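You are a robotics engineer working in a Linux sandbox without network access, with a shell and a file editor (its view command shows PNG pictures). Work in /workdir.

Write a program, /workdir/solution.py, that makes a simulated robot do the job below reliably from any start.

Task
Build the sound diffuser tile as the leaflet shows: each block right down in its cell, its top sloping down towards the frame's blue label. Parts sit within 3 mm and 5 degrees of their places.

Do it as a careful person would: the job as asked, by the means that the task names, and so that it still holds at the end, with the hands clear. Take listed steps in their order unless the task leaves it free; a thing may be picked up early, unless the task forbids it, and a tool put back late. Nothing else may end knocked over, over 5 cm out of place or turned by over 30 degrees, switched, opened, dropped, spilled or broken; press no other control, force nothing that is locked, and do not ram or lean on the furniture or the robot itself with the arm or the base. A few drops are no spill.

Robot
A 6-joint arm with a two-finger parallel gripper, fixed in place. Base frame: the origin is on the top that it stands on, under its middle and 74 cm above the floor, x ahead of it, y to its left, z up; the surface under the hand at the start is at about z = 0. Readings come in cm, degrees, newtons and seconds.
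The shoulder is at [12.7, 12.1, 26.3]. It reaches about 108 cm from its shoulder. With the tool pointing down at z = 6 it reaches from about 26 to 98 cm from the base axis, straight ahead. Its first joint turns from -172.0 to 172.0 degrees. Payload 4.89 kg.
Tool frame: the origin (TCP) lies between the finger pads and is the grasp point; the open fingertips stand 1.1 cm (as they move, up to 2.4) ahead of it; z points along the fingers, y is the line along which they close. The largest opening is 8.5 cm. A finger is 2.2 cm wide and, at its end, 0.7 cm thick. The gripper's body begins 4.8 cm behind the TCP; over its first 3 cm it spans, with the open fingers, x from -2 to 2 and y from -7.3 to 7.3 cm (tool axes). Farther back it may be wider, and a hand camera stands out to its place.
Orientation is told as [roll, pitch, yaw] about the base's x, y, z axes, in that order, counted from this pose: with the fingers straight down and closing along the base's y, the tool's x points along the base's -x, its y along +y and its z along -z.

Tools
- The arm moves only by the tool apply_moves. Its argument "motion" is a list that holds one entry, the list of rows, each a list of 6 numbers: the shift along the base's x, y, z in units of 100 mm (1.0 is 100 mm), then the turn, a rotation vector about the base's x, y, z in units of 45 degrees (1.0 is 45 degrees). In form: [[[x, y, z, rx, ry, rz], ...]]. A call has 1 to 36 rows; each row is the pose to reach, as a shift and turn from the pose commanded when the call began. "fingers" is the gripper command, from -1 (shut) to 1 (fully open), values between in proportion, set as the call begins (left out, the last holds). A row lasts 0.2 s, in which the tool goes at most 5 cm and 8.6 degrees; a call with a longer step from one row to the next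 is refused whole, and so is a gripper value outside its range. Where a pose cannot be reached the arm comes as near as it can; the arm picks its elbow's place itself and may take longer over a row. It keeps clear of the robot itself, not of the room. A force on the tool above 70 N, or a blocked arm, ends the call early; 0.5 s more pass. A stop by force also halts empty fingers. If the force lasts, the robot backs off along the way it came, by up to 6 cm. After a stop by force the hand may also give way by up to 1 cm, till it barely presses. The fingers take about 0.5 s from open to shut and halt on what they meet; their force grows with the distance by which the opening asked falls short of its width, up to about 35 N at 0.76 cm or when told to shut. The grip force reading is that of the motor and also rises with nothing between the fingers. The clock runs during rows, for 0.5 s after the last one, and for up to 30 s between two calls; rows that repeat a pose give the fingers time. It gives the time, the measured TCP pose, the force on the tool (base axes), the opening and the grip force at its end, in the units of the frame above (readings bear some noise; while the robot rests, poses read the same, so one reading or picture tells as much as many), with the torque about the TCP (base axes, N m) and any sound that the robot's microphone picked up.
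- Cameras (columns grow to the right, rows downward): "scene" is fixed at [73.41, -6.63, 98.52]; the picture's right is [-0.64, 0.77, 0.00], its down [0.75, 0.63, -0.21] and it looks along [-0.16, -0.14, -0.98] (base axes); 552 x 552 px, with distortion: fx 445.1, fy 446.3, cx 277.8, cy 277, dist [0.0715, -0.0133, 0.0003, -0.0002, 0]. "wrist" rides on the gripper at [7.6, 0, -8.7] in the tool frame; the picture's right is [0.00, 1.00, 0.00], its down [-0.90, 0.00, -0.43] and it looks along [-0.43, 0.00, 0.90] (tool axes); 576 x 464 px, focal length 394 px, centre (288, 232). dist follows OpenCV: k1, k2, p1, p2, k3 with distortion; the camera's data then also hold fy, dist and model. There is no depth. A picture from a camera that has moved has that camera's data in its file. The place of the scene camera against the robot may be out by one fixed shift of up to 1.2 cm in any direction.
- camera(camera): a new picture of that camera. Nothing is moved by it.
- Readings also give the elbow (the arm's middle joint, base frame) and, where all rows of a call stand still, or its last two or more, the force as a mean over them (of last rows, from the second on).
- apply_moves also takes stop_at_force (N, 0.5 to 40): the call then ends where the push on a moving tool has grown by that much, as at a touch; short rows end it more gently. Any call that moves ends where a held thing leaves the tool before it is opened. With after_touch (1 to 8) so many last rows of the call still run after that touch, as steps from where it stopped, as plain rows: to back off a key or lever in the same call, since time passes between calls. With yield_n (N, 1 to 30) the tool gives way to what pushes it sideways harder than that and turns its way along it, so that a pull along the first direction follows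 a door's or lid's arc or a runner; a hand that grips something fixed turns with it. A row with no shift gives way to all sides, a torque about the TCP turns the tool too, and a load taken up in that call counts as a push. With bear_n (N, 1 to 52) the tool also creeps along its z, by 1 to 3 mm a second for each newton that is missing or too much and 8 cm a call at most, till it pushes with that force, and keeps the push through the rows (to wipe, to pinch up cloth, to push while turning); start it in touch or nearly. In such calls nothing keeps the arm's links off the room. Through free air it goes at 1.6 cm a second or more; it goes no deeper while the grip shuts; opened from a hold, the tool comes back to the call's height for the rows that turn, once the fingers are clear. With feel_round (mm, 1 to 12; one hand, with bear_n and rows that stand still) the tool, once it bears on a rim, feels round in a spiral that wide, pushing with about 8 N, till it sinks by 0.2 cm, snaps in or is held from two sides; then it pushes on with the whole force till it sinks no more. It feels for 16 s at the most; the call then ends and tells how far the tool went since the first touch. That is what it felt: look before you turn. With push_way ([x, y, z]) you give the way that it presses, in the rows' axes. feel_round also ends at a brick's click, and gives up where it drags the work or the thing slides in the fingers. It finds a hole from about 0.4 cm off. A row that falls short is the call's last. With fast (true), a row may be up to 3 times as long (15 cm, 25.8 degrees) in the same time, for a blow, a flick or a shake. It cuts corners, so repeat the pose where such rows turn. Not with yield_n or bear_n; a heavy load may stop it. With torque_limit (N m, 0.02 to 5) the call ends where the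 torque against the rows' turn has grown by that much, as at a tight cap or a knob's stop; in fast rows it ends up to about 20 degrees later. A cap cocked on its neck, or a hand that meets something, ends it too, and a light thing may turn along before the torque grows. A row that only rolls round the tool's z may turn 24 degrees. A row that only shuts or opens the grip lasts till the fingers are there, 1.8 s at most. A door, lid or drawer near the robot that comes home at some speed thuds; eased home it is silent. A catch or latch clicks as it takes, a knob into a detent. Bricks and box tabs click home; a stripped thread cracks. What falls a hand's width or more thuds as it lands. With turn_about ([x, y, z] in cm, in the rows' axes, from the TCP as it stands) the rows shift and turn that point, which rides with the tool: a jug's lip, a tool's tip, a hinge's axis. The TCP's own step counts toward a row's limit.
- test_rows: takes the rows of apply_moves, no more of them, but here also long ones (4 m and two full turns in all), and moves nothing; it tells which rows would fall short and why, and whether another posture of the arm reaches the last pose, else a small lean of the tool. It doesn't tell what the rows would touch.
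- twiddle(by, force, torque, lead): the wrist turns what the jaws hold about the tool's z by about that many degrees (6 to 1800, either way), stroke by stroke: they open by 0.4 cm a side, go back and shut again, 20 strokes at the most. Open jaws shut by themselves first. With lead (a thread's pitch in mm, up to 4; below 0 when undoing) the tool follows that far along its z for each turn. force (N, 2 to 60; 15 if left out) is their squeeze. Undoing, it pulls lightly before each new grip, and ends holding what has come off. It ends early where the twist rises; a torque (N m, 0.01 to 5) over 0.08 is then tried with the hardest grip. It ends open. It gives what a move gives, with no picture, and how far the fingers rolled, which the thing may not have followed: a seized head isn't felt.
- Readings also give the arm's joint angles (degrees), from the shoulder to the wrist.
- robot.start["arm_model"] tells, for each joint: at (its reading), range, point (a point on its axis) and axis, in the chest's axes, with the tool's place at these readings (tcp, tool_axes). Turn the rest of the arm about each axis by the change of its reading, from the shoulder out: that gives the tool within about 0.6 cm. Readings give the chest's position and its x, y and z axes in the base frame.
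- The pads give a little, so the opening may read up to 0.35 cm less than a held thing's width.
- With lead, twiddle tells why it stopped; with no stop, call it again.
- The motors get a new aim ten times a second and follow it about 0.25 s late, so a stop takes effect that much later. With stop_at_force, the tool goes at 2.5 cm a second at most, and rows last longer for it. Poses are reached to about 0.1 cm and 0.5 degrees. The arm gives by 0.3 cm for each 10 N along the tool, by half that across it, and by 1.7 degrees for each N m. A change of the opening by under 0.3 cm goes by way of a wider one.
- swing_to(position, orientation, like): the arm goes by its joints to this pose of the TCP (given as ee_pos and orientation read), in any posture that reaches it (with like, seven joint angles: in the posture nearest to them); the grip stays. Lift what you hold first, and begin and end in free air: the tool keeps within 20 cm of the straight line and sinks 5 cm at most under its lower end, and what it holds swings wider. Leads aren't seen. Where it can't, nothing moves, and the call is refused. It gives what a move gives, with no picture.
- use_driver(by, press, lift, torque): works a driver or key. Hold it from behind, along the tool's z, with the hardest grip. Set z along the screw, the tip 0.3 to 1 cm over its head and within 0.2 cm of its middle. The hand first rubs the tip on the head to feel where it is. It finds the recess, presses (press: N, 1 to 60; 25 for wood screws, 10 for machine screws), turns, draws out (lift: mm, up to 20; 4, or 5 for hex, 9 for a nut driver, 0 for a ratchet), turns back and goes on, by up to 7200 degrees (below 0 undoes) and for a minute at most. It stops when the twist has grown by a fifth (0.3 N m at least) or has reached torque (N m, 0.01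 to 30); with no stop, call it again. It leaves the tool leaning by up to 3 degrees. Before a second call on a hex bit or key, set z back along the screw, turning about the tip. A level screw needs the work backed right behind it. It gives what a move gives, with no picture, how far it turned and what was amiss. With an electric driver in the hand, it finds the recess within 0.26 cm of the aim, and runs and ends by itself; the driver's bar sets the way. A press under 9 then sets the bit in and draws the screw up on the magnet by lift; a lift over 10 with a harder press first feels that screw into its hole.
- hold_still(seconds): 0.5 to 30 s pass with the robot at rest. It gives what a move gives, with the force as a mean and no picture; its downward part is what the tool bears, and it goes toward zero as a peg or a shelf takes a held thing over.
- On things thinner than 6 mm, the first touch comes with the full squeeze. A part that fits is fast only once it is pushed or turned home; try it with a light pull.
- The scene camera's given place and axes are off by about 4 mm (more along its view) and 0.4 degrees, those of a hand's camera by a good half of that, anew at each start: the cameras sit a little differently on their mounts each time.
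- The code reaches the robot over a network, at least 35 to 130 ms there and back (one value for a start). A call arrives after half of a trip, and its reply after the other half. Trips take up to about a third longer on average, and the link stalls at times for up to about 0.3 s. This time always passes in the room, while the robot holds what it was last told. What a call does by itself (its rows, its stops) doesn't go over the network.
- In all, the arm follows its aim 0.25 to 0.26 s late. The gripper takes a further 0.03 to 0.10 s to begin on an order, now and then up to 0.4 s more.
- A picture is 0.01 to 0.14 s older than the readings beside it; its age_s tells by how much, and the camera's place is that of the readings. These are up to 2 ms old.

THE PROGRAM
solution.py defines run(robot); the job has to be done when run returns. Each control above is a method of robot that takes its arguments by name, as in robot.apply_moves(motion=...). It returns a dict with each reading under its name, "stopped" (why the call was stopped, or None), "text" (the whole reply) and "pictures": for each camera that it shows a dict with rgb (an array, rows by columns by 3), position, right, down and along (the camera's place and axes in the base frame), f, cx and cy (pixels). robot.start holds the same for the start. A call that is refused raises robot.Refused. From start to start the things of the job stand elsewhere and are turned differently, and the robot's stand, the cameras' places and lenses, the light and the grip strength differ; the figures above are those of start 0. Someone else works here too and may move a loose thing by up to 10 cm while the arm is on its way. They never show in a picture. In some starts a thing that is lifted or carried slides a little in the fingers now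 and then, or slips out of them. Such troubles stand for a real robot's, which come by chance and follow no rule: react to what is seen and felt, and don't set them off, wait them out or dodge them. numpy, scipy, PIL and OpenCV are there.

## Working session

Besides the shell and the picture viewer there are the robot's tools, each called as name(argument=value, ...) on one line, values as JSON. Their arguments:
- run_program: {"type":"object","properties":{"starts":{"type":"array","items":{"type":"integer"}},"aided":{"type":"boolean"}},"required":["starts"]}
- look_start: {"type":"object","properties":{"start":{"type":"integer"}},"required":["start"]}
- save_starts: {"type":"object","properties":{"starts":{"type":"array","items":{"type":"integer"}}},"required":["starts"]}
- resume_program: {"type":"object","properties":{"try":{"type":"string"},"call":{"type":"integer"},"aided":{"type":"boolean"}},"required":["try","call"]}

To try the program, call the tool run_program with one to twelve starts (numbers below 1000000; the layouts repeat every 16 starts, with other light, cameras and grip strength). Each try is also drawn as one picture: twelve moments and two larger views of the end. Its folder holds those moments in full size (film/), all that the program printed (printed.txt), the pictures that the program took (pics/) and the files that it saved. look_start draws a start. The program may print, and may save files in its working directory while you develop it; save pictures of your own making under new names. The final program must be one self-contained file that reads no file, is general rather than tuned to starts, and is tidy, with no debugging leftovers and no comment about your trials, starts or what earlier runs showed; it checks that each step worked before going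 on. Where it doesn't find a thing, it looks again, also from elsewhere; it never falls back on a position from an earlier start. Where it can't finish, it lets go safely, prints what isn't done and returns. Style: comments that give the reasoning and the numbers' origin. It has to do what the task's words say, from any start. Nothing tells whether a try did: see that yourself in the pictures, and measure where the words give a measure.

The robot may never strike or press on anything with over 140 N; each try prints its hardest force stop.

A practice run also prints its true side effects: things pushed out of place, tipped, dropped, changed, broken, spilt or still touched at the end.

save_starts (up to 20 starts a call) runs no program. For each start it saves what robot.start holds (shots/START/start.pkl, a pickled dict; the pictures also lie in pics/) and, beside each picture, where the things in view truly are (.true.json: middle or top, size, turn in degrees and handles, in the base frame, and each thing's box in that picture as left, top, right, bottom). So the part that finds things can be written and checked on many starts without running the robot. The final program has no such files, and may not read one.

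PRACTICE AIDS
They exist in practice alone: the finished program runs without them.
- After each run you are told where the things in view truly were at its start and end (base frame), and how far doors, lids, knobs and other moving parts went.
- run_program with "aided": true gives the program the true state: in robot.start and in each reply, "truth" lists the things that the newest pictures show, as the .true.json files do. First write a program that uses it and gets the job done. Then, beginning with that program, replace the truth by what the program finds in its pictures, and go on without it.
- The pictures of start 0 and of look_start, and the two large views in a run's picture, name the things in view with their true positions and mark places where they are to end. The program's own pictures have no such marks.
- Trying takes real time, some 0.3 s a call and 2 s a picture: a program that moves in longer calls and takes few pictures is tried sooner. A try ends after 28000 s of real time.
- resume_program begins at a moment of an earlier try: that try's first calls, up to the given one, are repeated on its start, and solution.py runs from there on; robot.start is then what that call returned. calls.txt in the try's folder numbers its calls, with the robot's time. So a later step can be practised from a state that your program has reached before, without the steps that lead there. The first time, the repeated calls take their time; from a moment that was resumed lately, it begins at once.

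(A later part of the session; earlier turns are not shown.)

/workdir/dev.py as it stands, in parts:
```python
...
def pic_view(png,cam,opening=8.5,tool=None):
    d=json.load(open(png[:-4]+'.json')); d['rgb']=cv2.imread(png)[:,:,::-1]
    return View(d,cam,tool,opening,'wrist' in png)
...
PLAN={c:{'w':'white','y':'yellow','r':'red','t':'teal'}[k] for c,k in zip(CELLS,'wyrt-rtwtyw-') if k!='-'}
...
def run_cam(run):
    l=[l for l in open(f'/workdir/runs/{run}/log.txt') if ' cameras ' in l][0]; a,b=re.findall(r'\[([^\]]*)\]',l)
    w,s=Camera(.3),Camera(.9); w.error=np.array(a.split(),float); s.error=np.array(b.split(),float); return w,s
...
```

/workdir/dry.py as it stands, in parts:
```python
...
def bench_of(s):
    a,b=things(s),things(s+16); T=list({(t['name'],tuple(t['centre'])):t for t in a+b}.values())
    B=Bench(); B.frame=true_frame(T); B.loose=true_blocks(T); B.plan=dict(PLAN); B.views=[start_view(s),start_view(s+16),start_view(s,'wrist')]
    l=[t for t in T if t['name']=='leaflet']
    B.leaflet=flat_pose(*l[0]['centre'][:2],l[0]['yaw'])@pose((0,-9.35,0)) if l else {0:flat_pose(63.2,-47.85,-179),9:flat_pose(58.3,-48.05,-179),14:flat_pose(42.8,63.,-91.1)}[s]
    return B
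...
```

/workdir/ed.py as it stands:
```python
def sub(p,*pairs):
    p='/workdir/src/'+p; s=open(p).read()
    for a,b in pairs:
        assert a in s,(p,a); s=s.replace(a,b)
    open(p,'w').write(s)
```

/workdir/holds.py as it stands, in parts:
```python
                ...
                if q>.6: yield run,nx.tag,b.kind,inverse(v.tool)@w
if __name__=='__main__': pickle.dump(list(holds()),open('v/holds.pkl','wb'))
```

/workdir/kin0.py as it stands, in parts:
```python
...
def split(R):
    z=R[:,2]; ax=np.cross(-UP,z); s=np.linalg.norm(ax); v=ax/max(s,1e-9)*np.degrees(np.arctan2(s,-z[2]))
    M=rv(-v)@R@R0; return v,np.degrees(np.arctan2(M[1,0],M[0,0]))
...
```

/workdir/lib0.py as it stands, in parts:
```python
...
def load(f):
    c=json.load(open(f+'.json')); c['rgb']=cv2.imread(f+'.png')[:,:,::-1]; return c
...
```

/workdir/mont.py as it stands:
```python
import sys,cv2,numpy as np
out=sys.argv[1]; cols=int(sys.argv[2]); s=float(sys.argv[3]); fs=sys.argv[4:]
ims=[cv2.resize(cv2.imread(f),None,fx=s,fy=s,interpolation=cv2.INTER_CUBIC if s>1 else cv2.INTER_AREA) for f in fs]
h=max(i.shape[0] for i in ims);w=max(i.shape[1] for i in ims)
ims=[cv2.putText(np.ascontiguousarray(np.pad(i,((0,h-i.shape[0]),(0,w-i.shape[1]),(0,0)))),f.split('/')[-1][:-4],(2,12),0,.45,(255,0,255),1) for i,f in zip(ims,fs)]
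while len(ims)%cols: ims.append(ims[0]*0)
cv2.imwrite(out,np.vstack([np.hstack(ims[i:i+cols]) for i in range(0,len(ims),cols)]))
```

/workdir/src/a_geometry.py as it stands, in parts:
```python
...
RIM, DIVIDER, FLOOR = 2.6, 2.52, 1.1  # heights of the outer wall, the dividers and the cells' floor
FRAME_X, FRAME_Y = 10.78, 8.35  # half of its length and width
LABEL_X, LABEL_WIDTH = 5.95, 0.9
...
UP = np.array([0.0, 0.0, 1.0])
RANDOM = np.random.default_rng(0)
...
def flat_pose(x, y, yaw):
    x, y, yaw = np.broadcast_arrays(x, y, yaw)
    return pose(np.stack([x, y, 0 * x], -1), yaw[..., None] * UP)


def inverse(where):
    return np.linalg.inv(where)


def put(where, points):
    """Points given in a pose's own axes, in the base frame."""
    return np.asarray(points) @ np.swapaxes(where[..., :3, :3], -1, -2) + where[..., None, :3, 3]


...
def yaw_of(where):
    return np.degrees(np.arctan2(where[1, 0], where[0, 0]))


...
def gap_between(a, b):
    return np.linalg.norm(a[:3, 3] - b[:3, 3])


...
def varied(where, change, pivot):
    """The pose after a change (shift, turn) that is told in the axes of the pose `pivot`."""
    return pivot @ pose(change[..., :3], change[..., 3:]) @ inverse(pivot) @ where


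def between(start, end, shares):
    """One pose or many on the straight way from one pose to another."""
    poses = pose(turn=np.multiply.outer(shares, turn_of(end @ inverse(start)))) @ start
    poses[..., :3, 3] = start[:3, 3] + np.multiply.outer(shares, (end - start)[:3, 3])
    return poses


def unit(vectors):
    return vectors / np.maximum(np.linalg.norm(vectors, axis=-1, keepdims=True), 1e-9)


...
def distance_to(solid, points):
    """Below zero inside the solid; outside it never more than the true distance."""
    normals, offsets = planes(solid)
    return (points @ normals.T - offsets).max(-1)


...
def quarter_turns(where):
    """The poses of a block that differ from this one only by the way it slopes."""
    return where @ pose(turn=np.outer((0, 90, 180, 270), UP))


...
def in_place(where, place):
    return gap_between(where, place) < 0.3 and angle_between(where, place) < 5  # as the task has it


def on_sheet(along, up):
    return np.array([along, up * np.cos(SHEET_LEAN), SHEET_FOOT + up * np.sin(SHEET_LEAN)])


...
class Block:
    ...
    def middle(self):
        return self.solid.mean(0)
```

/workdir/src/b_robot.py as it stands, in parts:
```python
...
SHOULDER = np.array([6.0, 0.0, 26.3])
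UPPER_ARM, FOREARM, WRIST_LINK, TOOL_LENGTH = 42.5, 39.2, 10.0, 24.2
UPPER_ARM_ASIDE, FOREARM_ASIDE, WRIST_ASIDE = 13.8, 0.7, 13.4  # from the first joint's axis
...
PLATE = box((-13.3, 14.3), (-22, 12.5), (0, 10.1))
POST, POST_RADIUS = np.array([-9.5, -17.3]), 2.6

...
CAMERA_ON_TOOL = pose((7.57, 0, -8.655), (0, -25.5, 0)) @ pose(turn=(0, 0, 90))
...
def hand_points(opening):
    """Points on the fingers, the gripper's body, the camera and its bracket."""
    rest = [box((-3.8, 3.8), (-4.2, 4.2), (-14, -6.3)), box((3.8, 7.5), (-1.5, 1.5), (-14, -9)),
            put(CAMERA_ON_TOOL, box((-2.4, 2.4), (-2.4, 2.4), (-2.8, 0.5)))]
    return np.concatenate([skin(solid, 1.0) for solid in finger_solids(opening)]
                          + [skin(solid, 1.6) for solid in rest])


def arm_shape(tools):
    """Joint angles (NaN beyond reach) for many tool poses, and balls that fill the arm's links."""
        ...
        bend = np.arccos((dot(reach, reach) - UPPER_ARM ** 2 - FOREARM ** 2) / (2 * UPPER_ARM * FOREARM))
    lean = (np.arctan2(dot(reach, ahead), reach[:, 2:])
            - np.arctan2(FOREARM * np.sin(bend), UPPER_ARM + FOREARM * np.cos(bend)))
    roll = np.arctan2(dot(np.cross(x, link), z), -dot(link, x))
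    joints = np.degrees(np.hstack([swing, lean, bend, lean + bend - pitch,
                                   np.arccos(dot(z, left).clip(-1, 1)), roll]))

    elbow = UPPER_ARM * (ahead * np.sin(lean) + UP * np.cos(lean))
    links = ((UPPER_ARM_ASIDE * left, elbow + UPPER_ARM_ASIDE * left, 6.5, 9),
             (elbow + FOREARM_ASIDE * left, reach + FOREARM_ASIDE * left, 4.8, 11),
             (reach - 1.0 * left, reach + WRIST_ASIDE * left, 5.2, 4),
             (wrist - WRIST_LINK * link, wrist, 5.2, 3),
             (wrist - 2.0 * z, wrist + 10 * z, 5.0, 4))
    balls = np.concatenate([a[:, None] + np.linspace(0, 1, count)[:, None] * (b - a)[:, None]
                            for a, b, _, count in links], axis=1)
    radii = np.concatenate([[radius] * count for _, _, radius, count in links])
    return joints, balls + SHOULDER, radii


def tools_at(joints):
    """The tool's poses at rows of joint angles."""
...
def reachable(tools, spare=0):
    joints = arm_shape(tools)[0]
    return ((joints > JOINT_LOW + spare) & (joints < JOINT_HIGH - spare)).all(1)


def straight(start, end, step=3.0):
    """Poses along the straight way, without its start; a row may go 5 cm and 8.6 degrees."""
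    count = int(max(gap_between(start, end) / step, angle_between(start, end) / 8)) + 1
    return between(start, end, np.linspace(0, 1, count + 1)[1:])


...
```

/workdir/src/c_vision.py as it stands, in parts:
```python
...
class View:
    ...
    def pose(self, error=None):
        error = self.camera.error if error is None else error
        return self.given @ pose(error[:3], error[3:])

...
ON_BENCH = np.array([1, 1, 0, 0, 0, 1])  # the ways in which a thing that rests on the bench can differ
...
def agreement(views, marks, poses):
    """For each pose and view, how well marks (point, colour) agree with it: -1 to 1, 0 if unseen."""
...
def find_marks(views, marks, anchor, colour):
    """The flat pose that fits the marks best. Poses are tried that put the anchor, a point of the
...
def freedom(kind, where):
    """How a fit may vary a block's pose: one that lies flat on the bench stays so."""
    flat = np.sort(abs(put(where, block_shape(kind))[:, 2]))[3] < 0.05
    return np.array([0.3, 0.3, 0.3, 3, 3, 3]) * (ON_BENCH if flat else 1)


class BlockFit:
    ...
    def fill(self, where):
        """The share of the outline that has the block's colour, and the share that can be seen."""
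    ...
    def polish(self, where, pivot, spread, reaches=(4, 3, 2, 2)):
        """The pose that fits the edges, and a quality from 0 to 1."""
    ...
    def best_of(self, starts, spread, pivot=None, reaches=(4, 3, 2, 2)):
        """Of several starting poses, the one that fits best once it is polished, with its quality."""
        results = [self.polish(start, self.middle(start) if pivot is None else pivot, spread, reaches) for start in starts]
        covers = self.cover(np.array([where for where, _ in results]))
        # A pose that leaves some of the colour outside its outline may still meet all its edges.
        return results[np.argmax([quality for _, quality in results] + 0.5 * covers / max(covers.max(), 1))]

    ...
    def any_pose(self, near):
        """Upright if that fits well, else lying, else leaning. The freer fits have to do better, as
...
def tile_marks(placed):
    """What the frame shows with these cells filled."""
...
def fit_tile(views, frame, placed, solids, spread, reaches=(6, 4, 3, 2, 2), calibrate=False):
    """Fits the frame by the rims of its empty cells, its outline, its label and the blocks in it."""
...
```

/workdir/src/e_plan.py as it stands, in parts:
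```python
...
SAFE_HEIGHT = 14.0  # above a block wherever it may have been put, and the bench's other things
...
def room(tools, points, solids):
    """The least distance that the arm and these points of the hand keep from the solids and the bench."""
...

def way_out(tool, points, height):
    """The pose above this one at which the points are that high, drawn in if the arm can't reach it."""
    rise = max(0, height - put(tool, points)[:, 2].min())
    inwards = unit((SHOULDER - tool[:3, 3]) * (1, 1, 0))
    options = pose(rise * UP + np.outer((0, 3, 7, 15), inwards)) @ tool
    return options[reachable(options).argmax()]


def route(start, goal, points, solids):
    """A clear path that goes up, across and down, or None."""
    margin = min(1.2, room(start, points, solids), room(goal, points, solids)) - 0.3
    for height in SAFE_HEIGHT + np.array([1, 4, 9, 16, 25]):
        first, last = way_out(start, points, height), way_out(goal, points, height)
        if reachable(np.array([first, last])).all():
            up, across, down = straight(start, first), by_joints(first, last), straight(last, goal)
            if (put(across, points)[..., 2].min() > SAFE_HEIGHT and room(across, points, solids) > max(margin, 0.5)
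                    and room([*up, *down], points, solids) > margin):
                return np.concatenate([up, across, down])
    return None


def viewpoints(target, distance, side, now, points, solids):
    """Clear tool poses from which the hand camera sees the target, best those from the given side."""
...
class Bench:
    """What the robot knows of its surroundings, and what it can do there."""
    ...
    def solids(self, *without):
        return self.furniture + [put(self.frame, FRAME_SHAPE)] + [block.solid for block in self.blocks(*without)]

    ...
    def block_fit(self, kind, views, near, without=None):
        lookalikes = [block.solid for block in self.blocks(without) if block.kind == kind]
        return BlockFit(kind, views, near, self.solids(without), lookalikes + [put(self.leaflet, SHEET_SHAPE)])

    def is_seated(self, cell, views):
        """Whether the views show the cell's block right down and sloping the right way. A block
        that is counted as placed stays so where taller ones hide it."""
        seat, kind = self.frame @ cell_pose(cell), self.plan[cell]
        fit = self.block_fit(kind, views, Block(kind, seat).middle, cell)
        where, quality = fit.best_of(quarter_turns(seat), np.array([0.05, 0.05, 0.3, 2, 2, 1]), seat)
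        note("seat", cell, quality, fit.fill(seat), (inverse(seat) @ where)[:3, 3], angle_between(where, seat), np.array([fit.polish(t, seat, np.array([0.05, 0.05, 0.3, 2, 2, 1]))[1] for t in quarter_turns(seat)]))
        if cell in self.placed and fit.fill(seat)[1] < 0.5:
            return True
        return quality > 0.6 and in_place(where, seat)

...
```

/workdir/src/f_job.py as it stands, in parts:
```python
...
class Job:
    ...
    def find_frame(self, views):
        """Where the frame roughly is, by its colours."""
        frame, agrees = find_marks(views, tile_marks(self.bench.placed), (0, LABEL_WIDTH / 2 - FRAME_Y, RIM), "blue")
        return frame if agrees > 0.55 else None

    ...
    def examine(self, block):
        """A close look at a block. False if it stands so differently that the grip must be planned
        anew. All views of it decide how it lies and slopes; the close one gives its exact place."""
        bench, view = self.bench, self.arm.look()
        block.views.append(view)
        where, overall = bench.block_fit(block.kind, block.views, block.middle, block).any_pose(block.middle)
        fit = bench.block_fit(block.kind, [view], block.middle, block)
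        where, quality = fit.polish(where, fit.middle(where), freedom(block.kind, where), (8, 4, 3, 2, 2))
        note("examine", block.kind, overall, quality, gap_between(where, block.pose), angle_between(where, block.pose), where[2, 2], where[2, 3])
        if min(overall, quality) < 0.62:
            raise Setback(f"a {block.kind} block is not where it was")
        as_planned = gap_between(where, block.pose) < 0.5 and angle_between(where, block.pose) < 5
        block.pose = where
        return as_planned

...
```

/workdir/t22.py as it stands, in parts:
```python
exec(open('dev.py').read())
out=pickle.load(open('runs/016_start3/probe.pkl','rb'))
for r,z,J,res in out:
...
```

```bash
cd /workdir && cat > t23.py <<'E'
exec(open('dev.py').read())
out=pickle.load(open('runs/017_start3/probe.pkl','rb'))
def gaps(tools,op=6.5):
    j,balls,radii=arm_shape(tools); pts=put(tools,hand_points(op))
    a=np.linalg.norm(balls[...,:2]-POST,axis=-1)-POST_RADIUS-radii; b=distance_to(PLATE,balls)-radii
    c=np.linalg.norm(pts[...,:2]-POST,axis=-1)-POST_RADIUS; d=distance_to(PLATE,pts)
    return np.stack([a.min(1),b.min(1),c.min(1),d.min(1)],1),np.stack([a.argmin(1),b.argmin(1),c.argmin(1),d.argmin(1)],1)
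L=[]; other=0
for path,t in out:
    G,I=gaps(path)
    m=re.search(r'short: row ([\d, ]*)\(row (\d+): ([^;]*);',t)
    if not m: L.append((G[-1].argmin(),G[-1].min(),'never',I[-1][G[-1].argmin()])); continue
    k=int(m.group(2))-1
    if k<=3: other+=1; continue
    i=G[k-1].argmin()
    L.append((i,G[k-1].min(),m.group(3)[:22],I[k-1][i] if i<2 else tuple(hand_points(6.5)[I[k-1][i]].round())))
print('early',other)
if __name__=='__main__':
  for i in range(4):
    print('---',['arm-post','arm-plate','hand-post','hand-plate'][i])
    print('; '.join(f"{l[1]:.1f}{'N' if l[2]=='never' else '' if 'meet' in l[2] else l[2]} @{l[3] if i<2 else ','.join(str(int(x)) for x in l[3]) if l[2]!='never' else ''}" for l in sorted([l for l in L if l[0]==i],key=lambda l:-l[1])))
E
python t23.py
```

```text
early 5
--- arm-post
3.3 @20; 3.1 @17; 3.1 @20; 3.1 @17; 3.1 @17; 3.0 @20; 2.8 @17; 2.8 @17; 2.8 @20; 2.8 @20; 2.7 @20; 2.6 @20; 2.5 @20; 2.5 @16; 2.4 @20; 2.3 @20; 2.3 @20; 2.3 @20; 2.2 @20; 2.1 @20; 2.1 @16; 2.1 @20; 2.1 @20; 2.1 @20; 2.0 @20; 2.0 @20; 2.0 @20; 2.0 @20; 1.9 @20; 1.9 @20; 1.9 @20; 1.9 @20; 1.8 @20; 1.7 @20; 1.7 @20; 1.6 @20; 1.5 @20; 1.4 @20; 1.4 @20; 1.4 @20; 1.4 @20; 1.4 @20; 1.4 @20; 1.3 @20; 1.3 @20; 1.3 @20; 1.3 @20; 1.2 @20; 1.2 @20; 1.2 @20; 1.2 @20; 1.1 @20; 1.0 @20; 0.9 @20; 0.7 @20; 0.7 @20; 0.7 @20; 0.6 @20; 0.6 @20; 0.5 @20; 0.5 @20; 0.4 @20; 0.4 @20; 0.4 @20; 0.3 @20; 0.2 @20; 0.2 @20
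--- arm-plate
4.7 @23; 1.7 @20; 1.7 @20; 1.1 @20; 0.7 @20; 0.3 @20; -0.2 @20; -0.4 @22; -0.4 @20; -0.5 @20; -0.7 @20; -0.8 @20
--- hand-post
1.0 @1,-4,2; 0.9 @1,-4,2; 0.8 @1,4,2; 0.8 @-1,-4,2; 0.7 @-1,-4,2; 0.7 @1,4,2; 0.7 @-2,-7,-4; 0.7 @0,-4,2; 0.6 @10,-2,-7; 0.3 @-1,4,2; -0.4 @10,-2,-7; -0.7 @11,-2,-10
--- hand-plate
4.9 @-1,-4,2; 0.9 @1,4,2; 0.8 @-2,-6,-4; 0.7 @-1,-3,2; 0.6 @1,4,2; 0.6 @-1,-4,1; 0.6 @1,3,2; 0.5 @-1,-4,2; 0.5 @2,5,-2; 0.4 @1,-4,2; 0.2 @1,4,2; 0.1 @0,-7,-4; 0.1 @-1,3,2; 0.1 @1,-3,2; 0.0 @1,-3,2; -0.0 @-1,-3,2; -0.0 @2,-5,-2; -0.0 @-1,-3,2; -0.0 @-1,3,2; -0.1 @-1,4,2; -0.1 @1,-3,2; -0.1 @1,3,2; -0.2 @0,-4,2; -0.2 @-1,3,2; -0.2 @1,4,2; -0.2 @-1,4,2; -0.3 @1,-4,1; -0.4 @-2,6,-4; -0.4 @-1,-4,2; -0.4 @-2,-6,-3; -0.5 @1,-3,2; -0.5 @1,-3,2; -0.5 @1,-4,2; -0.5 @1,4,2; -0.6 @1,-4,2; -0.6 @-1,4,2; -0.6 @2,-7,-4; -0.7 @2,7,-4; -0.7 @2,-7,-4
```

```bash
cd /workdir && cat > t24.py <<'E'
exec(open('dev.py').read())
from scipy.optimize import least_squares
T=[]
for path,t in pickle.load(open('runs/017_start3/probe.pkl','rb')):
    m=re.search(r'\(row (\d+): ([^;]*);',t)
    if m and int(m.group(1))>4:
        k=int(m.group(1))-1; tool=between(path[k-1],path[k],.5); j,balls,radii=arm_shape(tool[None]); pts=put(tool,hand_points(6.5))
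        g=[(np.linalg.norm(balls[0,:,:2]-POST,axis=-1)-POST_RADIUS-radii).min()-1.5,(distance_to(PLATE,balls)-radii).min(),(np.linalg.norm(pts[:,:2]-POST,axis=-1)-POST_RADIUS).min(),distance_to(PLATE,pts).min()]
        if np.argmin(g)==0: T.append(j[0])
for r,z,J,res in pickle.load(open('runs/016_start3/probe.pkl','rb'))[1:]:
    k=int(re.search(r'\(row (\d+):',res['text']).group(1))-1; T.append((J[k]+J[k-1])/2)
T=np.radians(np.array(T)); sw,le,be=T[:,:3].T
p=POST-SHOULDER[:2]; A=p[0]*np.cos(sw)+p[1]*np.sin(sw); L=-p[0]*np.sin(sw)+p[1]*np.cos(sw)
def seg(s0,a0,s1,a1,n):
    s=np.linspace(s0,s1,n); a=np.linspace(a0,a1,n)
    return np.hypot(UPPER_ARM*np.sin(le)[:,None]+s*np.sin(le+be)[:,None]-A[:,None],a-L[:,None]).min(1)
def gap(x):
    return np.min([seg(0,.7,39.2,.7,14)-7.4,seg(0,x[0],x[1],x[0],3)-x[2],seg(x[3],x[4],x[5],x[6],3)-x[7]],0)
r=least_squares(gap,[-1,9,8,32,-2,39,-2,8.],loss='soft_l1',f_scale=.3); print(r.x); print(np.sort(gap(r.x)).round(1))
for x in ([0.7,7,10,31,0.7,38,0.7,10.5],[-.3,7,9,31.5,-1.5,38,-.5,9.]): print(x,np.sort(gap(x)).round(1))
E
python t24.py
```

```text
[ 0.06  9.67  8.34 33.82 -2.3  41.42 -0.92  7.72]
[-0.9 -0.8 -0.4 -0.3 -0.3 -0.3 -0.2 -0.2 -0.2 -0.2 -0.2 -0.2 -0.2 -0.1 -0.1 -0.1 -0.1 -0.1 -0.1 -0.1 -0.1 -0.1 -0.1 -0.1 -0.1 -0.1 -0.1 -0.1 -0.1 -0.1 -0.1 -0.1 -0.1 -0.1 -0.1 -0.1 -0.1 -0.1 -0.1
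 -0.  -0.  -0.  -0.  -0.  -0.  -0.  -0.  -0.  -0.  -0.  -0.  -0.  -0.  -0.  -0.  -0.  -0.   0.   0.   0.   0.   0.   0.   0.   0.   0.   0.   0.   0.   0.   0.   0.   0.1  0.1  0.1  0.1  0.1  0.1
  0.1  0.1  0.1  0.1  0.1  0.1  0.1  0.1  0.1  0.1  0.1  0.1  0.1  0.1  0.1  0.1  0.2  0.2  0.2  0.2  0.2  0.2  0.2  0.2  0.3  0.6  0.6  0.6  0.7  0.9  1. ]
[0.7, 7, 10, 31, 0.7, 38, 0.7, 10.5] [-1.9 -1.8 -1.4 -1.3 -1.3 -1.2 -1.2 -1.2 -1.2 -1.1 -1.1 -1.1 -1.  -0.9 -0.9 -0.7 -0.7 -0.6 -0.6 -0.6 -0.6 -0.6 -0.6 -0.6 -0.5 -0.5 -0.5 -0.5 -0.5 -0.5 -0.5 -0.5 -0.4 -0.4 -0.4 -0.4 -0.4 -0.4 -0.3
 -0.3 -0.3 -0.3 -0.3 -0.2 -0.2 -0.2 -0.2 -0.2 -0.2 -0.2 -0.1 -0.1 -0.1 -0.1 -0.1 -0.1 -0.1 -0.  -0.  -0.  -0.   0.   0.   0.   0.   0.1  0.1  0.1  0.1  0.1  0.1  0.1  0.1  0.2  0.2  0.2  0.2  0.2
  0.2  0.2  0.2  0.2  0.2  0.2  0.2  0.2  0.2  0.2  0.2  0.2  0.2  0.2  0.3  0.3  0.3  0.3  0.4  0.4  0.4  0.4  0.4  0.4  0.5  0.7  0.8  0.8  0.8  0.8  1.2]
[-0.3, 7, 9, 31.5, -1.5, 38, -0.5, 9.0] [-1.9 -1.8 -1.3 -1.2 -1.2 -1.2 -1.2 -1.1 -1.1 -1.1 -1.  -1.  -1.  -1.  -1.  -1.  -0.9 -0.9 -0.9 -0.9 -0.9 -0.9 -0.9 -0.8 -0.8 -0.8 -0.8 -0.8 -0.8 -0.8 -0.7 -0.7 -0.7 -0.7 -0.6 -0.6 -0.6 -0.6 -0.6
 -0.6 -0.6 -0.6 -0.5 -0.5 -0.5 -0.5 -0.5 -0.5 -0.5 -0.5 -0.5 -0.5 -0.5 -0.4 -0.4 -0.4 -0.3 -0.3 -0.3 -0.3 -0.3 -0.3 -0.3 -0.2 -0.2 -0.2 -0.2 -0.2 -0.2 -0.2 -0.2 -0.2 -0.2 -0.2 -0.2 -0.2 -0.2 -0.2
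 -0.1 -0.1 -0.1 -0.1 -0.1 -0.1 -0.1 -0.1 -0.1 -0.  -0.  -0.   0.   0.   0.2  0.2  0.2  0.3  0.5  0.8  1.   1.1  1.2  1.2  1.2  1.3  1.5  1.6  1.6  1.6  1.8]
```

```bash
cd /workdir && grep -n "54[0-9]\.[0-9] s camera\|55[0-9]\.[0-9] s camera\|56[0-9]\.[0-9] s camera" runs/015_start0/calls.txt | head -12; ls runs/015_start0/pics | wc -l; ls runs/015_start0/pics | grep png | sed -n 75,100p | tr '\n' ' '
```

```text
237:237 540.1 s camera
239:239 543.4 s camera
241:241 547.0 s camera
244:244 552.2 s camera
245:245 552.4 s camera
247:247 556.0 s camera
249:249 559.1 s camera
250:250 559.3 s camera
253:253 565.8 s camera
254:254 565.9 s camera
256:256 568.9 s camera
880:880 1540.7 s camera
1146
1076_wrist.png 107_wrist.png 1081_wrist.png 1082_scene.png 1084_wrist.png 1086_wrist.png 1087_scene.png 1089_wrist.png 1090_scene.png 1092_wrist.png 1094_wrist.png 1095_scene.png 1097_wrist.png 1098_scene.png 1100_wrist.png 1102_wrist.png 1103_scene.png 1106_wrist.png 1107_scene.png 1109_wrist.png 1112_wrist.png 1113_scene.png 1115_wrist.png 1116_scene.png 1118_wrist.png 1120_wrist.png 
```

```bash
cd /workdir && ls runs/015_start0/pics | grep png | sort -n | sed -n 76,92p | tr '\n' ' '; P=runs/015_start0/pics; python mont.py v/a.png 3 0.8 $P/239_wrist.png $P/241_wrist.png $P/244_wrist.png $P/247_wrist.png $P/249_wrist.png $P/253_wrist.png
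```

```text
264_wrist.png 269_wrist.png 274_wrist.png 276_wrist.png 278_wrist.png 281_wrist.png 282_scene.png 284_wrist.png 286_wrist.png 287_scene.png 290_wrist.png 291_scene.png 293_wrist.png 295_wrist.png 296_scene.png 298_wrist.png 299_scene.png [ WARN:0@0.008] global loadsave.cpp:275 findDecoder imread_('runs/015_start0/pics/239_wrist.png'): can't open/read file: check file path/integrity
Traceback (most recent call last):
  File "/workdir/mont.py", line 3, in <module>
    ims=[cv2.resize(cv2.imread(f),None,fx=s,fy=s,interpolation=cv2.INTER_CUBIC if s>1 else cv2.INTER_AREA) for f in fs]
         ~~~~~~~~~~^^^^^^^^^^^^^^^^^^^^^^^^^^^^^^^^^^^^^^^^^^^^^^^^^^^^^^^^^^^^^^^^^^^^^^^^^^^^^^^^^^^^^^^
cv2.error: OpenCV(4.12.0) /io/opencv/modules/imgproc/src/resize.cpp:4208: error: (-215:Assertion failed) !ssize.empty() in function 'resize'
```

View /workdir/v/a.png

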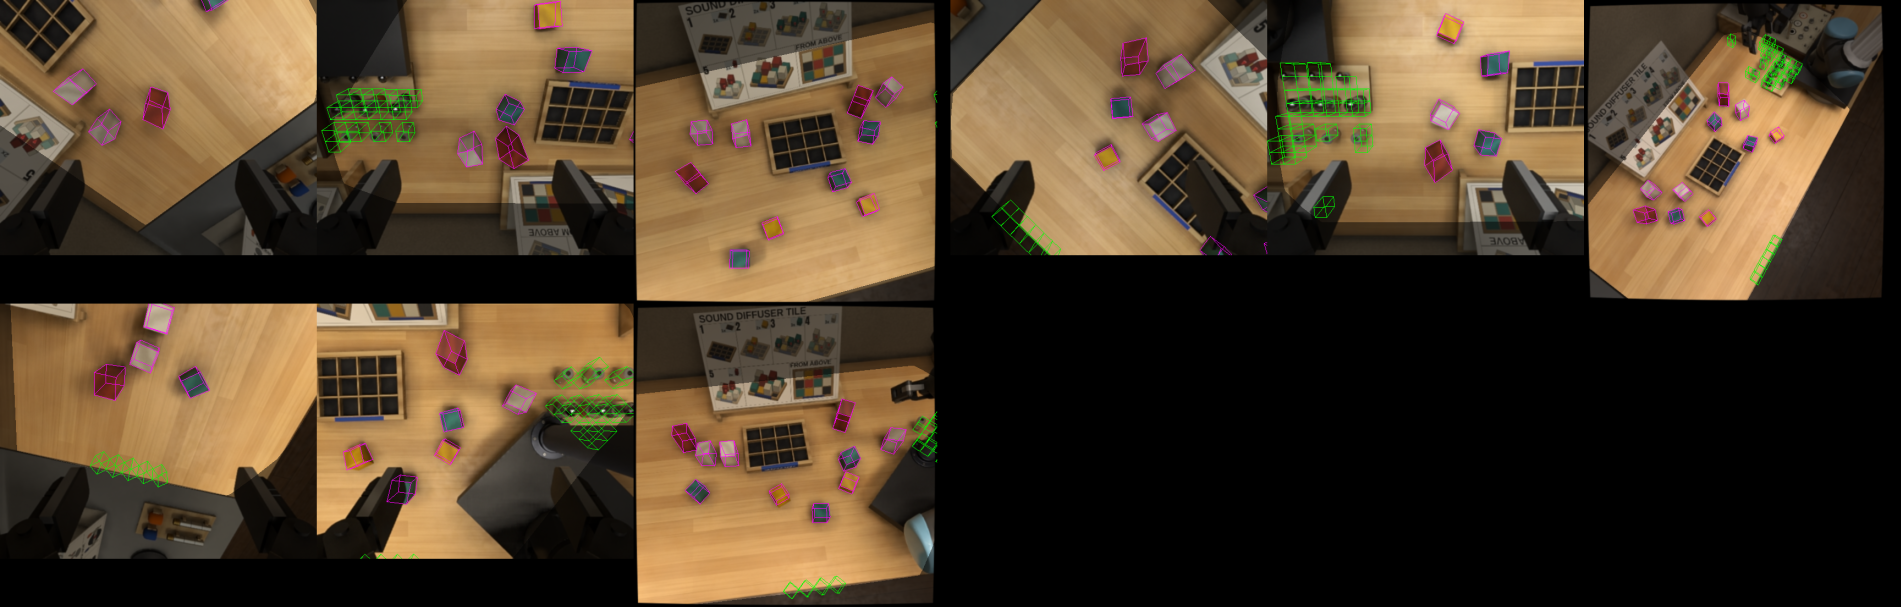

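```bash
cd /workdir && P=runs/015_start0/pics; python mont.py v/a.png 3 0.8 $P/276_wrist.png $P/278_wrist.png $P/281_wrist.png $P/284_wrist.png $P/286_wrist.png $P/287_scene.png
```

```text
(no output)
```

View /workdir/v/a.png

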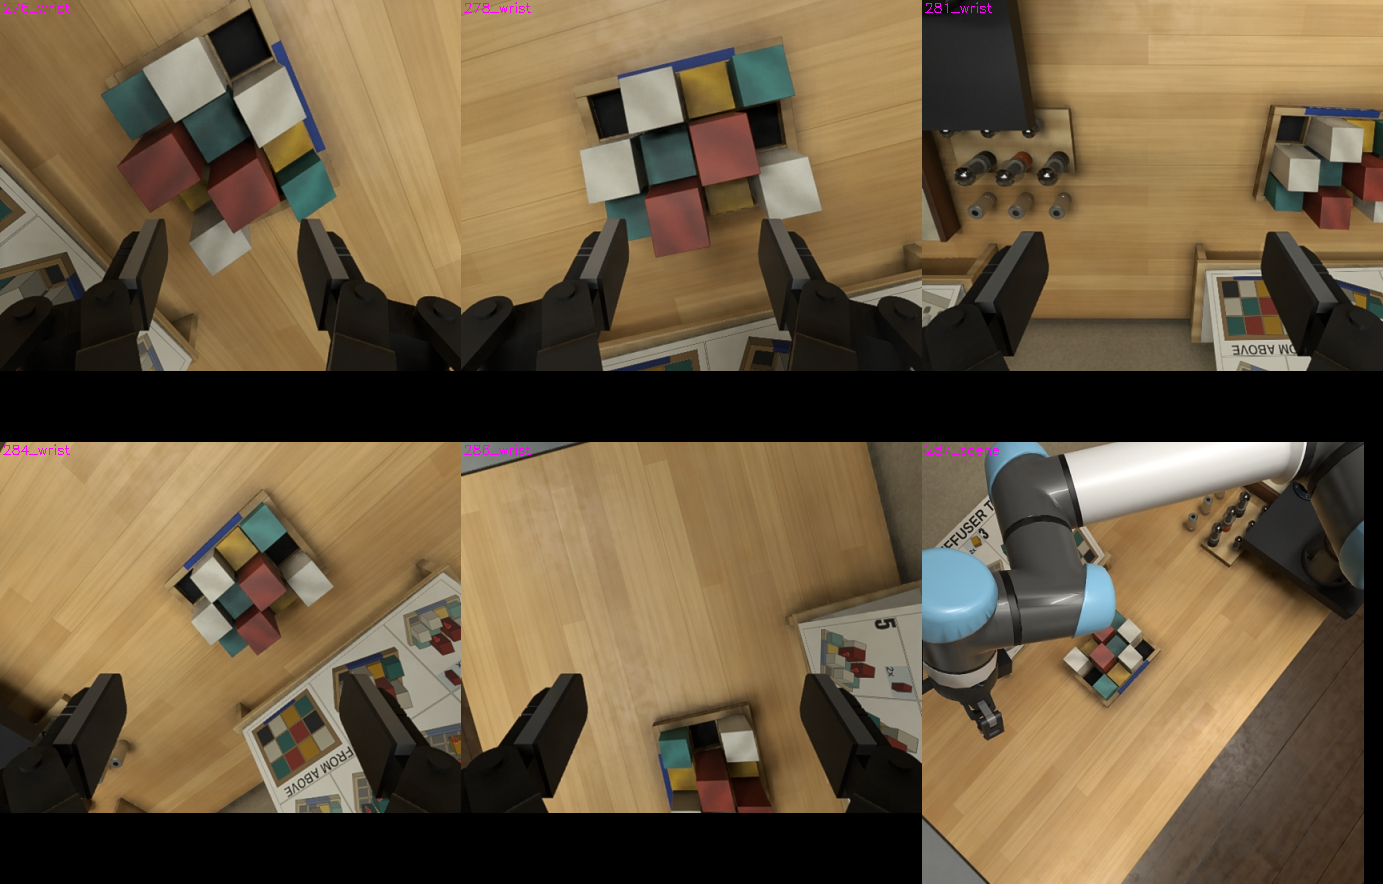

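```bash
cd /workdir && python - <<'E'
from ed import sub
sub('b_robot.py',
('''POST, POST_RADIUS = np.array([-9.5, -17.3]), 2.6''','''POST, POST_RADIUS = np.array([-9.5, -17.3]), 3.4  # with the 0.8 cm that the arm refuses to enter'''),
('''    links = ((UPPER_ARM_ASIDE * left, elbow + UPPER_ARM_ASIDE * left, 6.5, 9),
             (elbow + FOREARM_ASIDE * left, reach + FOREARM_ASIDE * left, 4.8, 11),
             (reach - 1.0 * left, reach + WRIST_ASIDE * left, 5.2, 4),
''','''    fore = unit(reach - elbow)
    # From, to, radius and number of balls: upper arm, forearm, its two housings, wrist and flange.
    links = ((UPPER_ARM_ASIDE * left, elbow + UPPER_ARM_ASIDE * left, 6.5, 9),
             (elbow + FOREARM_ASIDE * left, reach + FOREARM_ASIDE * left, 4.2, 12),
             (elbow, elbow + 10 * fore, 5.2, 3),
             (reach - 5.5 * fore - 2.3 * left, reach + 2.2 * fore - left, 4.6, 3),
             (reach + 2.0 * left, reach + WRIST_ASIDE * left, 5.2, 4),
'''))
sub('c_vision.py',
('0.5 * covers / max(covers.max(), 1))','0.5 * covers / max(abs(covers).max(), 1))'))
sub('e_plan.py',
('''def way_out(tool, points, height):
    """The pose above this one at which the points are that high, drawn in if the arm can't reach it."""
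    rise = max(0, height - put(tool, points)[:, 2].min())
    inwards = unit((SHOULDER - tool[:3, 3]) * (1, 1, 0))
    options = pose(rise * UP + np.outer((0, 3, 7, 15), inwards)) @ tool
    return options[reachable(options).argmax()]
''','''def way_out(tool, points, height, swings=(0, 4, 10)):
    """The pose above this one at which the points are that high. It is drawn in if the arm can't
    reach it, and swung aside if the arm would meet the post."""
    rise = max(0, height - put(tool, points)[:, 2].min())
    inwards = unit((SHOULDER - tool[:3, 3]) * (1, 1, 0))
    options = [varied(pose(rise * UP + inset * inwards) @ tool, np.r_[0, 0, 0, swing * UP], pose(SHOULDER))
               for inset in (0, 3, 7, 15) for swing in swings]
    margin = min(0.3, room(tool, points, []) - 0.3)
    return next((option for option in options if room(straight(tool, option), points, []) > margin), options[0])
'''),
('''    for height in SAFE_HEIGHT + np.array([1, 4, 9, 16, 25]):
        first, last = way_out(start, points, height), way_out(goal, points, height)
''','''    for height, swings in itertools.product(SAFE_HEIGHT + np.array([1, 4, 9, 16, 25]), ((0, 4, 10), (10, 20))):
        first, last = way_out(start, points, height, swings), way_out(goal, points, height, swings)
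'''),
('''        if cell in self.placed and fit.fill(seat)[1] < 0.5:
            return True
        return quality > 0.6 and in_place(where, seat)''','''        if cell in self.placed:
            return fit.fill(seat)[1] < 0.5 or (quality > 0.35 and in_place(where, seat))
        return quality > 0.6 and in_place(where, seat)'''),
('''        that is counted as placed stays so where taller ones hide it."""''','''        that is counted as placed may since have been hidden, or robbed of its colour, by taller ones."""'''))
E
cat > t25.py <<'E'
exec(open('dev.py').read())
run='015_start0'
w,s=run_cam(run)
F=flat_pose(61.9,-28.5,178.)
fs=sorted(glob.glob(f'runs/{run}/pics/*_wrist.png'),key=lambda f:int(f.split('/')[-1].split('_')[0]))
fs=[f for f in fs if int(f.split('/')[-1].split('_')[0])>=281]
L=flat_pose(63.25,-48.15,-179.42)
b=Bench(); b.leaflet=L; b.frame=F; b.plan=PLAN; b.placed=dict(PLAN)
V=[pic_view(f'runs/{run}/pics/{n}_wrist.png',w) for n in (276,278)]
def note(*a): print(*a)
b.frame,sup=fit_tile(V,F,b.placed,b.furniture,ON_BENCH*(.5,.5,0,0,0,2)); print(sup)
print([b.is_seated(c,V) for c in PLAN])
for i in range(0,36,3):
    V=[pic_view(f,w) for f in fs[i:i+3]]
    fr,ag=find_marks(V,tile_marks(PLAN),(0,LABEL_WIDTH/2-FRAME_Y,RIM),'blue')
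    f2,sup=fit_tile(V,fr,PLAN,b.furniture,ON_BENCH*(.5,.5,0,0,0,2),(8,6,4,3,2,2))
    print(i,round(ag,2),round(gap_between(fr,b.frame),2),round(sup,2),round(gap_between(f2,b.frame),2),agreement(V,tile_marks(PLAN),b.frame[None]))
E
python t25.py
```

```text
0.748693337241999
seat (0, 0) 0.9168387523080159 (np.float32(0.9583568), np.float32(0.8888889)) [0.01 0.03 0.04] 0.3688168651550657 [0.92 0.64 0.65 0.7 ]
seat (0, 1) 0.46846711209856107 (np.float32(0.025783548), np.float32(0.5108901)) [0.01 0.   0.03] 0.6318685696796622 [0.47 0.31 0.23 0.31]
seat (0, 2) 0.8501998565008182 (np.float32(0.8561805), np.float32(0.96100825)) [ 0.01 -0.02  0.06] 0.2859980345797095 [0.85 0.63 0.62 0.66]
seat (0, 3) 0.7629600887293981 (np.float32(0.74756587), np.float32(0.53219366)) [ 0. -0. -0.] 0.37696683962640276 [0.76 0.57 0.52 0.55]
seat (1, 1) 0.9140008707861759 (np.float32(0.91448146), np.float32(0.9820751)) [0.   0.01 0.03] 0.22946060806578583 [0.91 0.78 0.76 0.8 ]
seat (1, 2) 0.7775471399763343 (np.float32(0.74186957), np.float32(0.545273)) [-0.01  0.02  0.04] 0.32110927490799945 [0.78 0.58 0.56 0.59]
seat (1, 3) 0.8905160267547069 (np.float32(0.90958184), np.float32(1.0)) [-0.03  0.04  0.04] 0.3341760337742616 [0.89 0.7  0.69 0.72]
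seat (2, 0) 0.9350987796869961 (np.float32(0.9411956), np.float32(1.0)) [-0.    0.01  0.03] 0.3573624911611687 [0.94 0.72 0.73 0.77]
seat (2, 1) 0.7622853940091113 (np.float32(0.6366508), np.float32(0.8631925)) [ 0.01 -0.05  0.12] 0.5482810844710255 [0.76 0.68 0.66 0.66]
seat (2, 2) 0.8838553110521947 (np.float32(0.9958025), np.float32(1.0)) [ 0.04 -0.01  0.1 ] 0.3891094008892522 [0.88 0.73 0.72 0.76]
[np.True_, np.True_, np.True_, np.True_, np.True_, np.True_, np.True_, np.True_, np.True_, np.True_]
0 0.48 0.18 0.65 0.09 [[0.35 0.46 0.24]]
3 0.38 0.15 0.64 0.07 [[0.01 0.35 0.22]]
6 0.35 0.42 0.72 0.11 [[0.23 0.29 0.  ]]
9 0.37 0.67 0.73 0.04 [[0.21 0.35 0.25]]
12 0.36 0.53 0.66 0.07 [[0.31 0.24 0.05]]
15 0.36 0.33 0.66 0.11 [[0.   0.3  0.17]]
18 0.38 0.38 0.75 0.07 [[0.33 0.36 0.12]]
21 0.53 0.61 0.65 0.07 [[0.03 0.5  0.25]]
24 0.46 0.71 0.74 0.03 [[0.01 0.37 0.  ]]
27 0.37 0.13 0.63 0.03 [[0.19 0.37 0.25]]
30 0.43 0.37 0.63 0.06 [[0.22 0.28 0.  ]]
33 0.45 0.24 0.63 0.03 [[0.   0.38 0.18]]
```

```bash
cd /workdir && python - <<'E'
from ed import sub
sub('f_job.py',
('''        """Where the frame roughly is, by its colours."""
        frame, agrees = find_marks(views, tile_marks(self.bench.placed), (0, LABEL_WIDTH / 2 - FRAME_Y, RIM), "blue")
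        return frame if agrees > 0.55 else None''','''        """Where the frame roughly is, by its colours. Each block in it hides some of them."""
        placed = self.bench.placed
        frame, agrees = find_marks(views, tile_marks(placed), (0, LABEL_WIDTH / 2 - FRAME_Y, RIM), "blue")
        return frame if agrees > 0.5 - 0.025 * len(placed) else None'''))
E
cat > pics_at.py <<'E'
import sys,re,glob
# pictures of a run taken between two robot times
def pics_at(run,t0,t1):
    calls=[l.split() for l in open(f'/workdir/runs/{run}/calls.txt')]
    cams=[float(c[1]) for c in calls if c[-1]=='camera']
    fs=sorted(glob.glob(f'/workdir/runs/{run}/pics/*.png'),key=lambda f:int(f.split('/')[-1].split('_')[0]))
    fs=[f for f in fs if int(f.split('/')[-1].split('_')[0])>0]
    fs=fs[len(fs)-len(cams):]
    return [f for f,t in zip(fs,cams) if t0<=t<=t1]
if __name__=='__main__': print(' '.join(pics_at(sys.argv[1],float(sys.argv[2]),float(sys.argv[3]))))
E
python pics_at.py 015_start0 425 429; python mont.py v/a.png 3 0.8 $(python pics_at.py 015_start0 425 429) $(python pics_at.py 015_start0 451 455)  $(python pics_at.py 015_start0 196 199)
```

```text
/workdir/runs/015_start0/pics/216_wrist.png
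```

View /workdir/v/a.png

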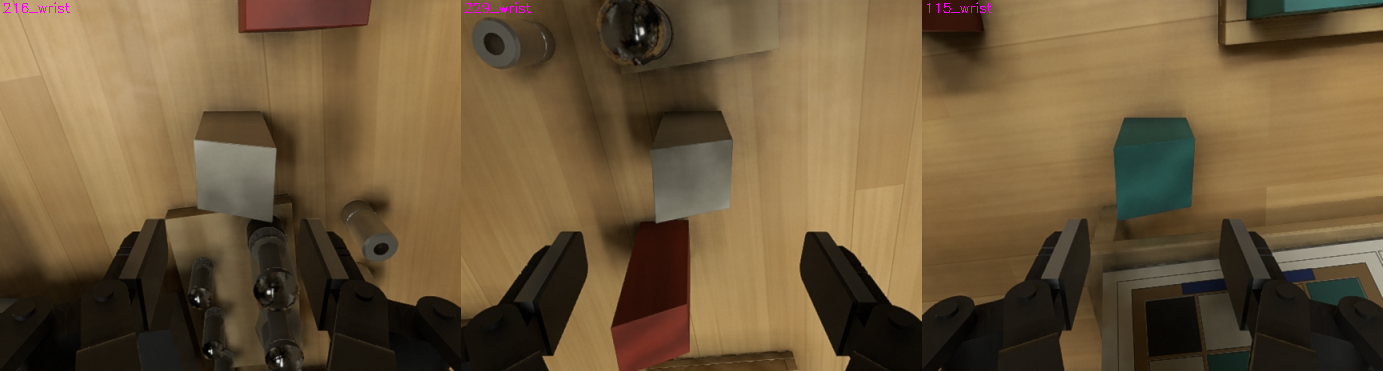

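```bash
cd /workdir && python - <<'E'
from ed import sub
sub('f_job.py',
('''        where, overall = bench.block_fit(block.kind, block.views, block.middle, block).any_pose(block.middle)
''','''        fit = bench.block_fit(block.kind, block.views, block.middle, block)
        # A shaded side can lose its colour and mislead the search, so the expected place gets its own trials.
        starts = [fit.any_pose(block.middle)[0], *quarter_turns(block.pose)]
        where, overall = fit.best_of(starts, freedom(block.kind, starts[0]), reaches=(8, 4, 3, 2, 2))
'''))
E
cat > t26.py <<'E'
exec(open('dev.py').read())
from pics_at import pics_at
run='015_start0'
w,s=run_cam(run)
b=Bench(); b.leaflet=flat_pose(63.25,-48.15,-179.42); b.frame=flat_pose(61.9,-28.5,178.); b.plan=PLAN
V=[pic_view(f,w) for f in pics_at(run,207,247) if 'wrist' in f]; print(len(V))
B=Block('white',flat_pose(24.5,-27.2,171),V); b.loose=[B,Block('red',flat_pose(34,-31.4,173))]
for yaw in (171,81):
  for dx in (0,.3):
    B.pose=flat_pose(24.5+dx,-27.2,yaw)
    v=pic_view(f'runs/{run}/pics/216_wrist.png',w,5.5)
    fit=b.block_fit('white',V+[v],B.middle,B)
    st=[fit.any_pose(B.middle)[0],*quarter_turns(B.pose)]
    where,q=fit.best_of(st,freedom('white',st[0]),reaches=(8,4,3,2,2)); print(st[0][:3,3],where[:3,3],yaw_of(where),q)
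    fit=b.block_fit('white',[v],B.middle,B); where,q=fit.polish(where,fit.middle(where),freedom('white',where),(8,4,3,2,2)); print('  ',where[:3,3],yaw_of(where),q,fit.fill(where))
E
python t26.py; cat dry.py
```

```text
6
[ 24.45 -27.32   0.  ] [ 24.45 -27.32   0.  ] 171.6410300586709 0.748407015801785
   [ 24.48 -27.33   0.  ] 171.47917463567606 0.8147663000840737 (np.float32(0.7391421), np.float32(1.0))
[ 23.47 -27.33  -0.  ] [ 24.45 -27.32   0.  ] 171.64258370748638 0.7483583432911742
   [ 24.48 -27.33  -0.  ] 171.47946954045543 0.8147579809514622 (np.float32(0.7391421), np.float32(1.0))
[ 24.45 -27.32   0.  ] [ 24.45 -27.32   0.  ] 171.64103005866895 0.7484070158017904
   [ 24.48 -27.33   0.  ] 171.4791746356302 0.8147663000839094 (np.float32(0.7391421), np.float32(1.0))
[ 24.21 -27.51   8.06] [ 24.45 -27.32   0.  ] 171.64258370750315 0.7483583432911471
   [ 24.48 -27.33   0.  ] 171.479469540483 0.8147579809513126 (np.float32(0.7391421), np.float32(1.0))
exec(open('dev.py').read())
def bench_of(s):
    a,b=things(s),things(s+16); T=list({(t['name'],tuple(t['centre'])):t for t in a+b}.values())
    B=Bench(); B.frame=true_frame(T); B.loose=true_blocks(T); B.plan=dict(PLAN); B.views=[start_view(s),start_view(s+16),start_view(s,'wrist')]
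    l=[t for t in T if t['name']=='leaflet']
    B.leaflet=flat_pose(*l[0]['centre'][:2],l[0]['yaw'])@pose((0,-9.35,0)) if l else {0:flat_pose(63.2,-47.85,-179),9:flat_pose(58.3,-48.05,-179),14:flat_pose(42.8,63.,-91.1)}[s]
    return B
def play(B,verbose=True):
    now=tools_at(np.array([[-30,-24,108,84,90,0]]))[0]; out=[]
    def go(goal,pts):
        nonlocal now
        p=route(now,goal,pts,B.solids()); now=goal
        if p is None: out.append('NOROUTE')
    def do(m):
        nonlocal now
        t=m.block.pose@m.grip.pose; go(backed_off(t,HOVER),hand_points(8.5)); B.loose.remove(m.block); now=raised(t,3.5)
        pts=np.vstack([hand_points(m.grip.width),skin(put(inverse(m.grip.pose),block_shape(m.block.kind)),1.5)])
        g=m.goal@m.grip.pose
        if m.cell:
            tops=[FLOOR+HEIGHT[o]+RISE for at,o in B.placed.items() if abs(np.subtract(at,m.cell)).max()<2]
            go(raised(g,max([RIM,*tops])+1.5-FLOOR),pts); B.placed[m.cell]=m.block.kind
        else: go(raised(g,3.5),pts); B.loose.append(Block(m.block.kind,m.goal))
        now=backed_off(g,HOVER)
        out.append(f"{m.block.kind[0] if m.cell else m.block.kind[0].upper()+'>'}{'' if m.grip.cost<6 else '#%d'%m.grip.cost}{'' if tilt_of(t)<1 else '/%d'%round(tilt_of(t))}")
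    for _ in range(25):
        if not B.open_cells() or not any(b.kind==B.plan[B.open_cells()[0]] for b in B.loose): break
        try:
            if not B.frame_has_room(B.frame):
                goal=B.better_frame_pose(); swept=put(straight(B.frame,goal,1.),FRAME_SHAPE)
                hit=[b for b in B.loose if min(distance_to(s,skin(b.solid,1.)).min() for s in swept)<.6]
                if hit: do(B.move_aside(hit[0],B.ways_to_take(hit[0]),swept)); continue
                g=B.wall_grip(goal); out.append(f'PULL({gap_between(goal,B.frame):.1f},{angle_between(goal,B.frame):.0f})'); B.frame=goal
            else: do(B.next_move())
        except Setback as e: out.append(str(e)); break
    return ' '.join(out)
if __name__=='__main__':
  for s in map(int,sys.argv[1:]) if sys.argv[1:] else range(16):
    t=time.time(); B=bench_of(s); print(s,len(B.loose),play(B),len(B.placed),f'{time.time()-t:.1f}s',flush=True)
```

```bash
cd /workdir && timeout 560 python dry.py
```

```text
0 10 y y t t#20 t w#20 w/15 w r r 10 1.3s
1 10 y y t t t w w w r R>#20/30 r 10 1.5s
2 10 y y t t#20 t w w w r r 10 1.1s
3 10 y Y>/15 y t/15 t t w w W>#100/60 w r R>/45 r 10 5.4s
4 13 PULL(0.9,16) y y t t no teal block can be gripped 4 4.0s
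5 10 PULL(3.4,8) y Y> y t t t w w#20 w r r/15 10 2.5s
6 10 PULL(0.9,8) y y t t#20 t w/15 w/15 w r R>/45 r 10 1.8s
7 10 PULL(1.4,16) y y t t t w w#20/15 w r r/15 10 1.3s
8 10 PULL(0.9,0) y y t t t w#20 w w#20 r r 10 1.3s
9 10 PULL(4.4,16) y Y>/15 y t#20 t t w w w r r/15 10 4.2s
10 10 y y t t t w w w#20 r r 10 1.0s
11 9 y y t t t w w 7 0.9s
12 10 y y t t t w w w r r#20/15 10 1.1s
13 10 y Y>#20 y t t t w w w r r#20/15 10 2.4s
14 10 y y t t t#20/15 w w W>#100/15 w r R>#20/30 r 10 2.4s
15 10 y Y>#20 y t/15 t t w w/15 w r r 10 2.9s
```

```bash
cd /workdir && sed -i 's/a,b=things(s),things(s+16); T=.*/T=all_things(s)/' dry.py && cat > t27.py <<'E'
exec(open('dry.py').read().split("if __name__")[0])
for s in range(16):
    B=bench_of(s); now=tools_at(np.array([[-30,-24,108,84,90,0]]))[0]; out=[]; t0=time.time()
    def look(target,dist,side):
        global now
        pts=hand_points(8.5)
        for k,g in enumerate(itertools.islice(viewpoints(target,dist,B.leaflet[:3,:3]@np.array(side),now,pts,B.solids()),12)):
            p=route(now,g,pts,B.solids())
            if p is not None:
                now=g; eye=(g@CAMERA_ON_TOOL)[:3,3]; err=np.degrees(np.arccos(unit(eye-target)@unit(B.leaflet[:3,:3]@np.array(side))))
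                out.append(f'{k}' + (f'({err:.0f})' if err>12 else '')); return
        out.append('NONE')
    for d,side in ((34,(-.4,-.2,1)),(30,(0,-.6,1)),(30,(.4,0,1)),(25,(0,.15,1))): look(B.frame[:3,3]+RIM*UP,d,side)
    look(put(B.leaflet,[on_sheet(5,9)])[0],42,(0,-.9,1)); out.append('|')
    for att in range(3):
        ne=np.copysign(30+8*att,(inverse(B.leaflet)@now)[0,3])
        for al in (ne,0,-ne):
            stray=RANDOM.uniform(-1,1,(2,3))*(1,1,0)*min(att,1)
            look(put(B.leaflet,[(al,-19,3)+9*stray[0]])[0],52,(0,-.3,1)+.5*stray[1])
    out.append('|')
    for side in (.25,-.25): look(B.frame[:3,3]+6*UP,30,(side,-.1,1))
    print(s,*out,f'{time.time()-t0:.1f}s')
E
python t27.py
```

```text
0 0 0 0 0 0 | 0 0 0(12) 0(47) 0 0 0 0 0(62) | 0 0 0.3s
1 0 0 0 0 0 | 0 0 0 0(28) 0 0 5(27) 0 0(21) | 0 0 1.0s
2 0 0 0 0 0 | 0 0 0 0(21) 0 0 0(20) 0 0(31) | 0 0 0.4s
3 0 0 0 0 0 | 2 0 0 0 0 0(69) 0(15) 0 0(16) | 0 0 0.9s
4 0 0 0 0 0 | 0 0 0 0 0 0(29) 0(28) 0 0 | 0 0 0.3s
5 0 0 0 0 0 | 0 0 0 0(28) 0 0 0 0 0(36) | 0 0 0.4s
6 0 0 0 0 0 | 0 0 0(13) 0(37) 0 0 0 0 0(22) | 0 0 0.4s
7 0 0 0 0 0 | 0 0 0(14) 0(22) 0 0 0(16) 0 0(27) | 0 0 0.4s
8 0 0 0 0 0 | 0 0 0 0 0 0(13) 0 0 0 | 0 0 0.3s
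9 0 0 0 0 0 | 0 0 0 0 0 0 0 0 0(25) | 0 0 0.3s
10 0 0 0 0 0 | 0 0 0(18) 0 0 0 0(12) 0 0(47) | 0 0 0.4s
11 0 0 0 0 0 | 0 0 0(17) 0(36) 0 0 0 0 0 | 0 0 0.3s
12 0 0 0 0 0 | 0 0 0 0 0 0 0 0 0 | 0 0 0.4s
13 0 0 0 0 0 | 0 0 0 0(22) 0 0 0 0 0 | 0 0 0.3s
14 0 0 0 0 0 | 0 0 0(14) 0(46) 0 1 3(26) 0 0(39) | 0 0 1.0s
15 0 0 0 0 0 | 0 0 0(12) 0 0 0 0(25) 0 0(18) | 0 0 0.3s
```

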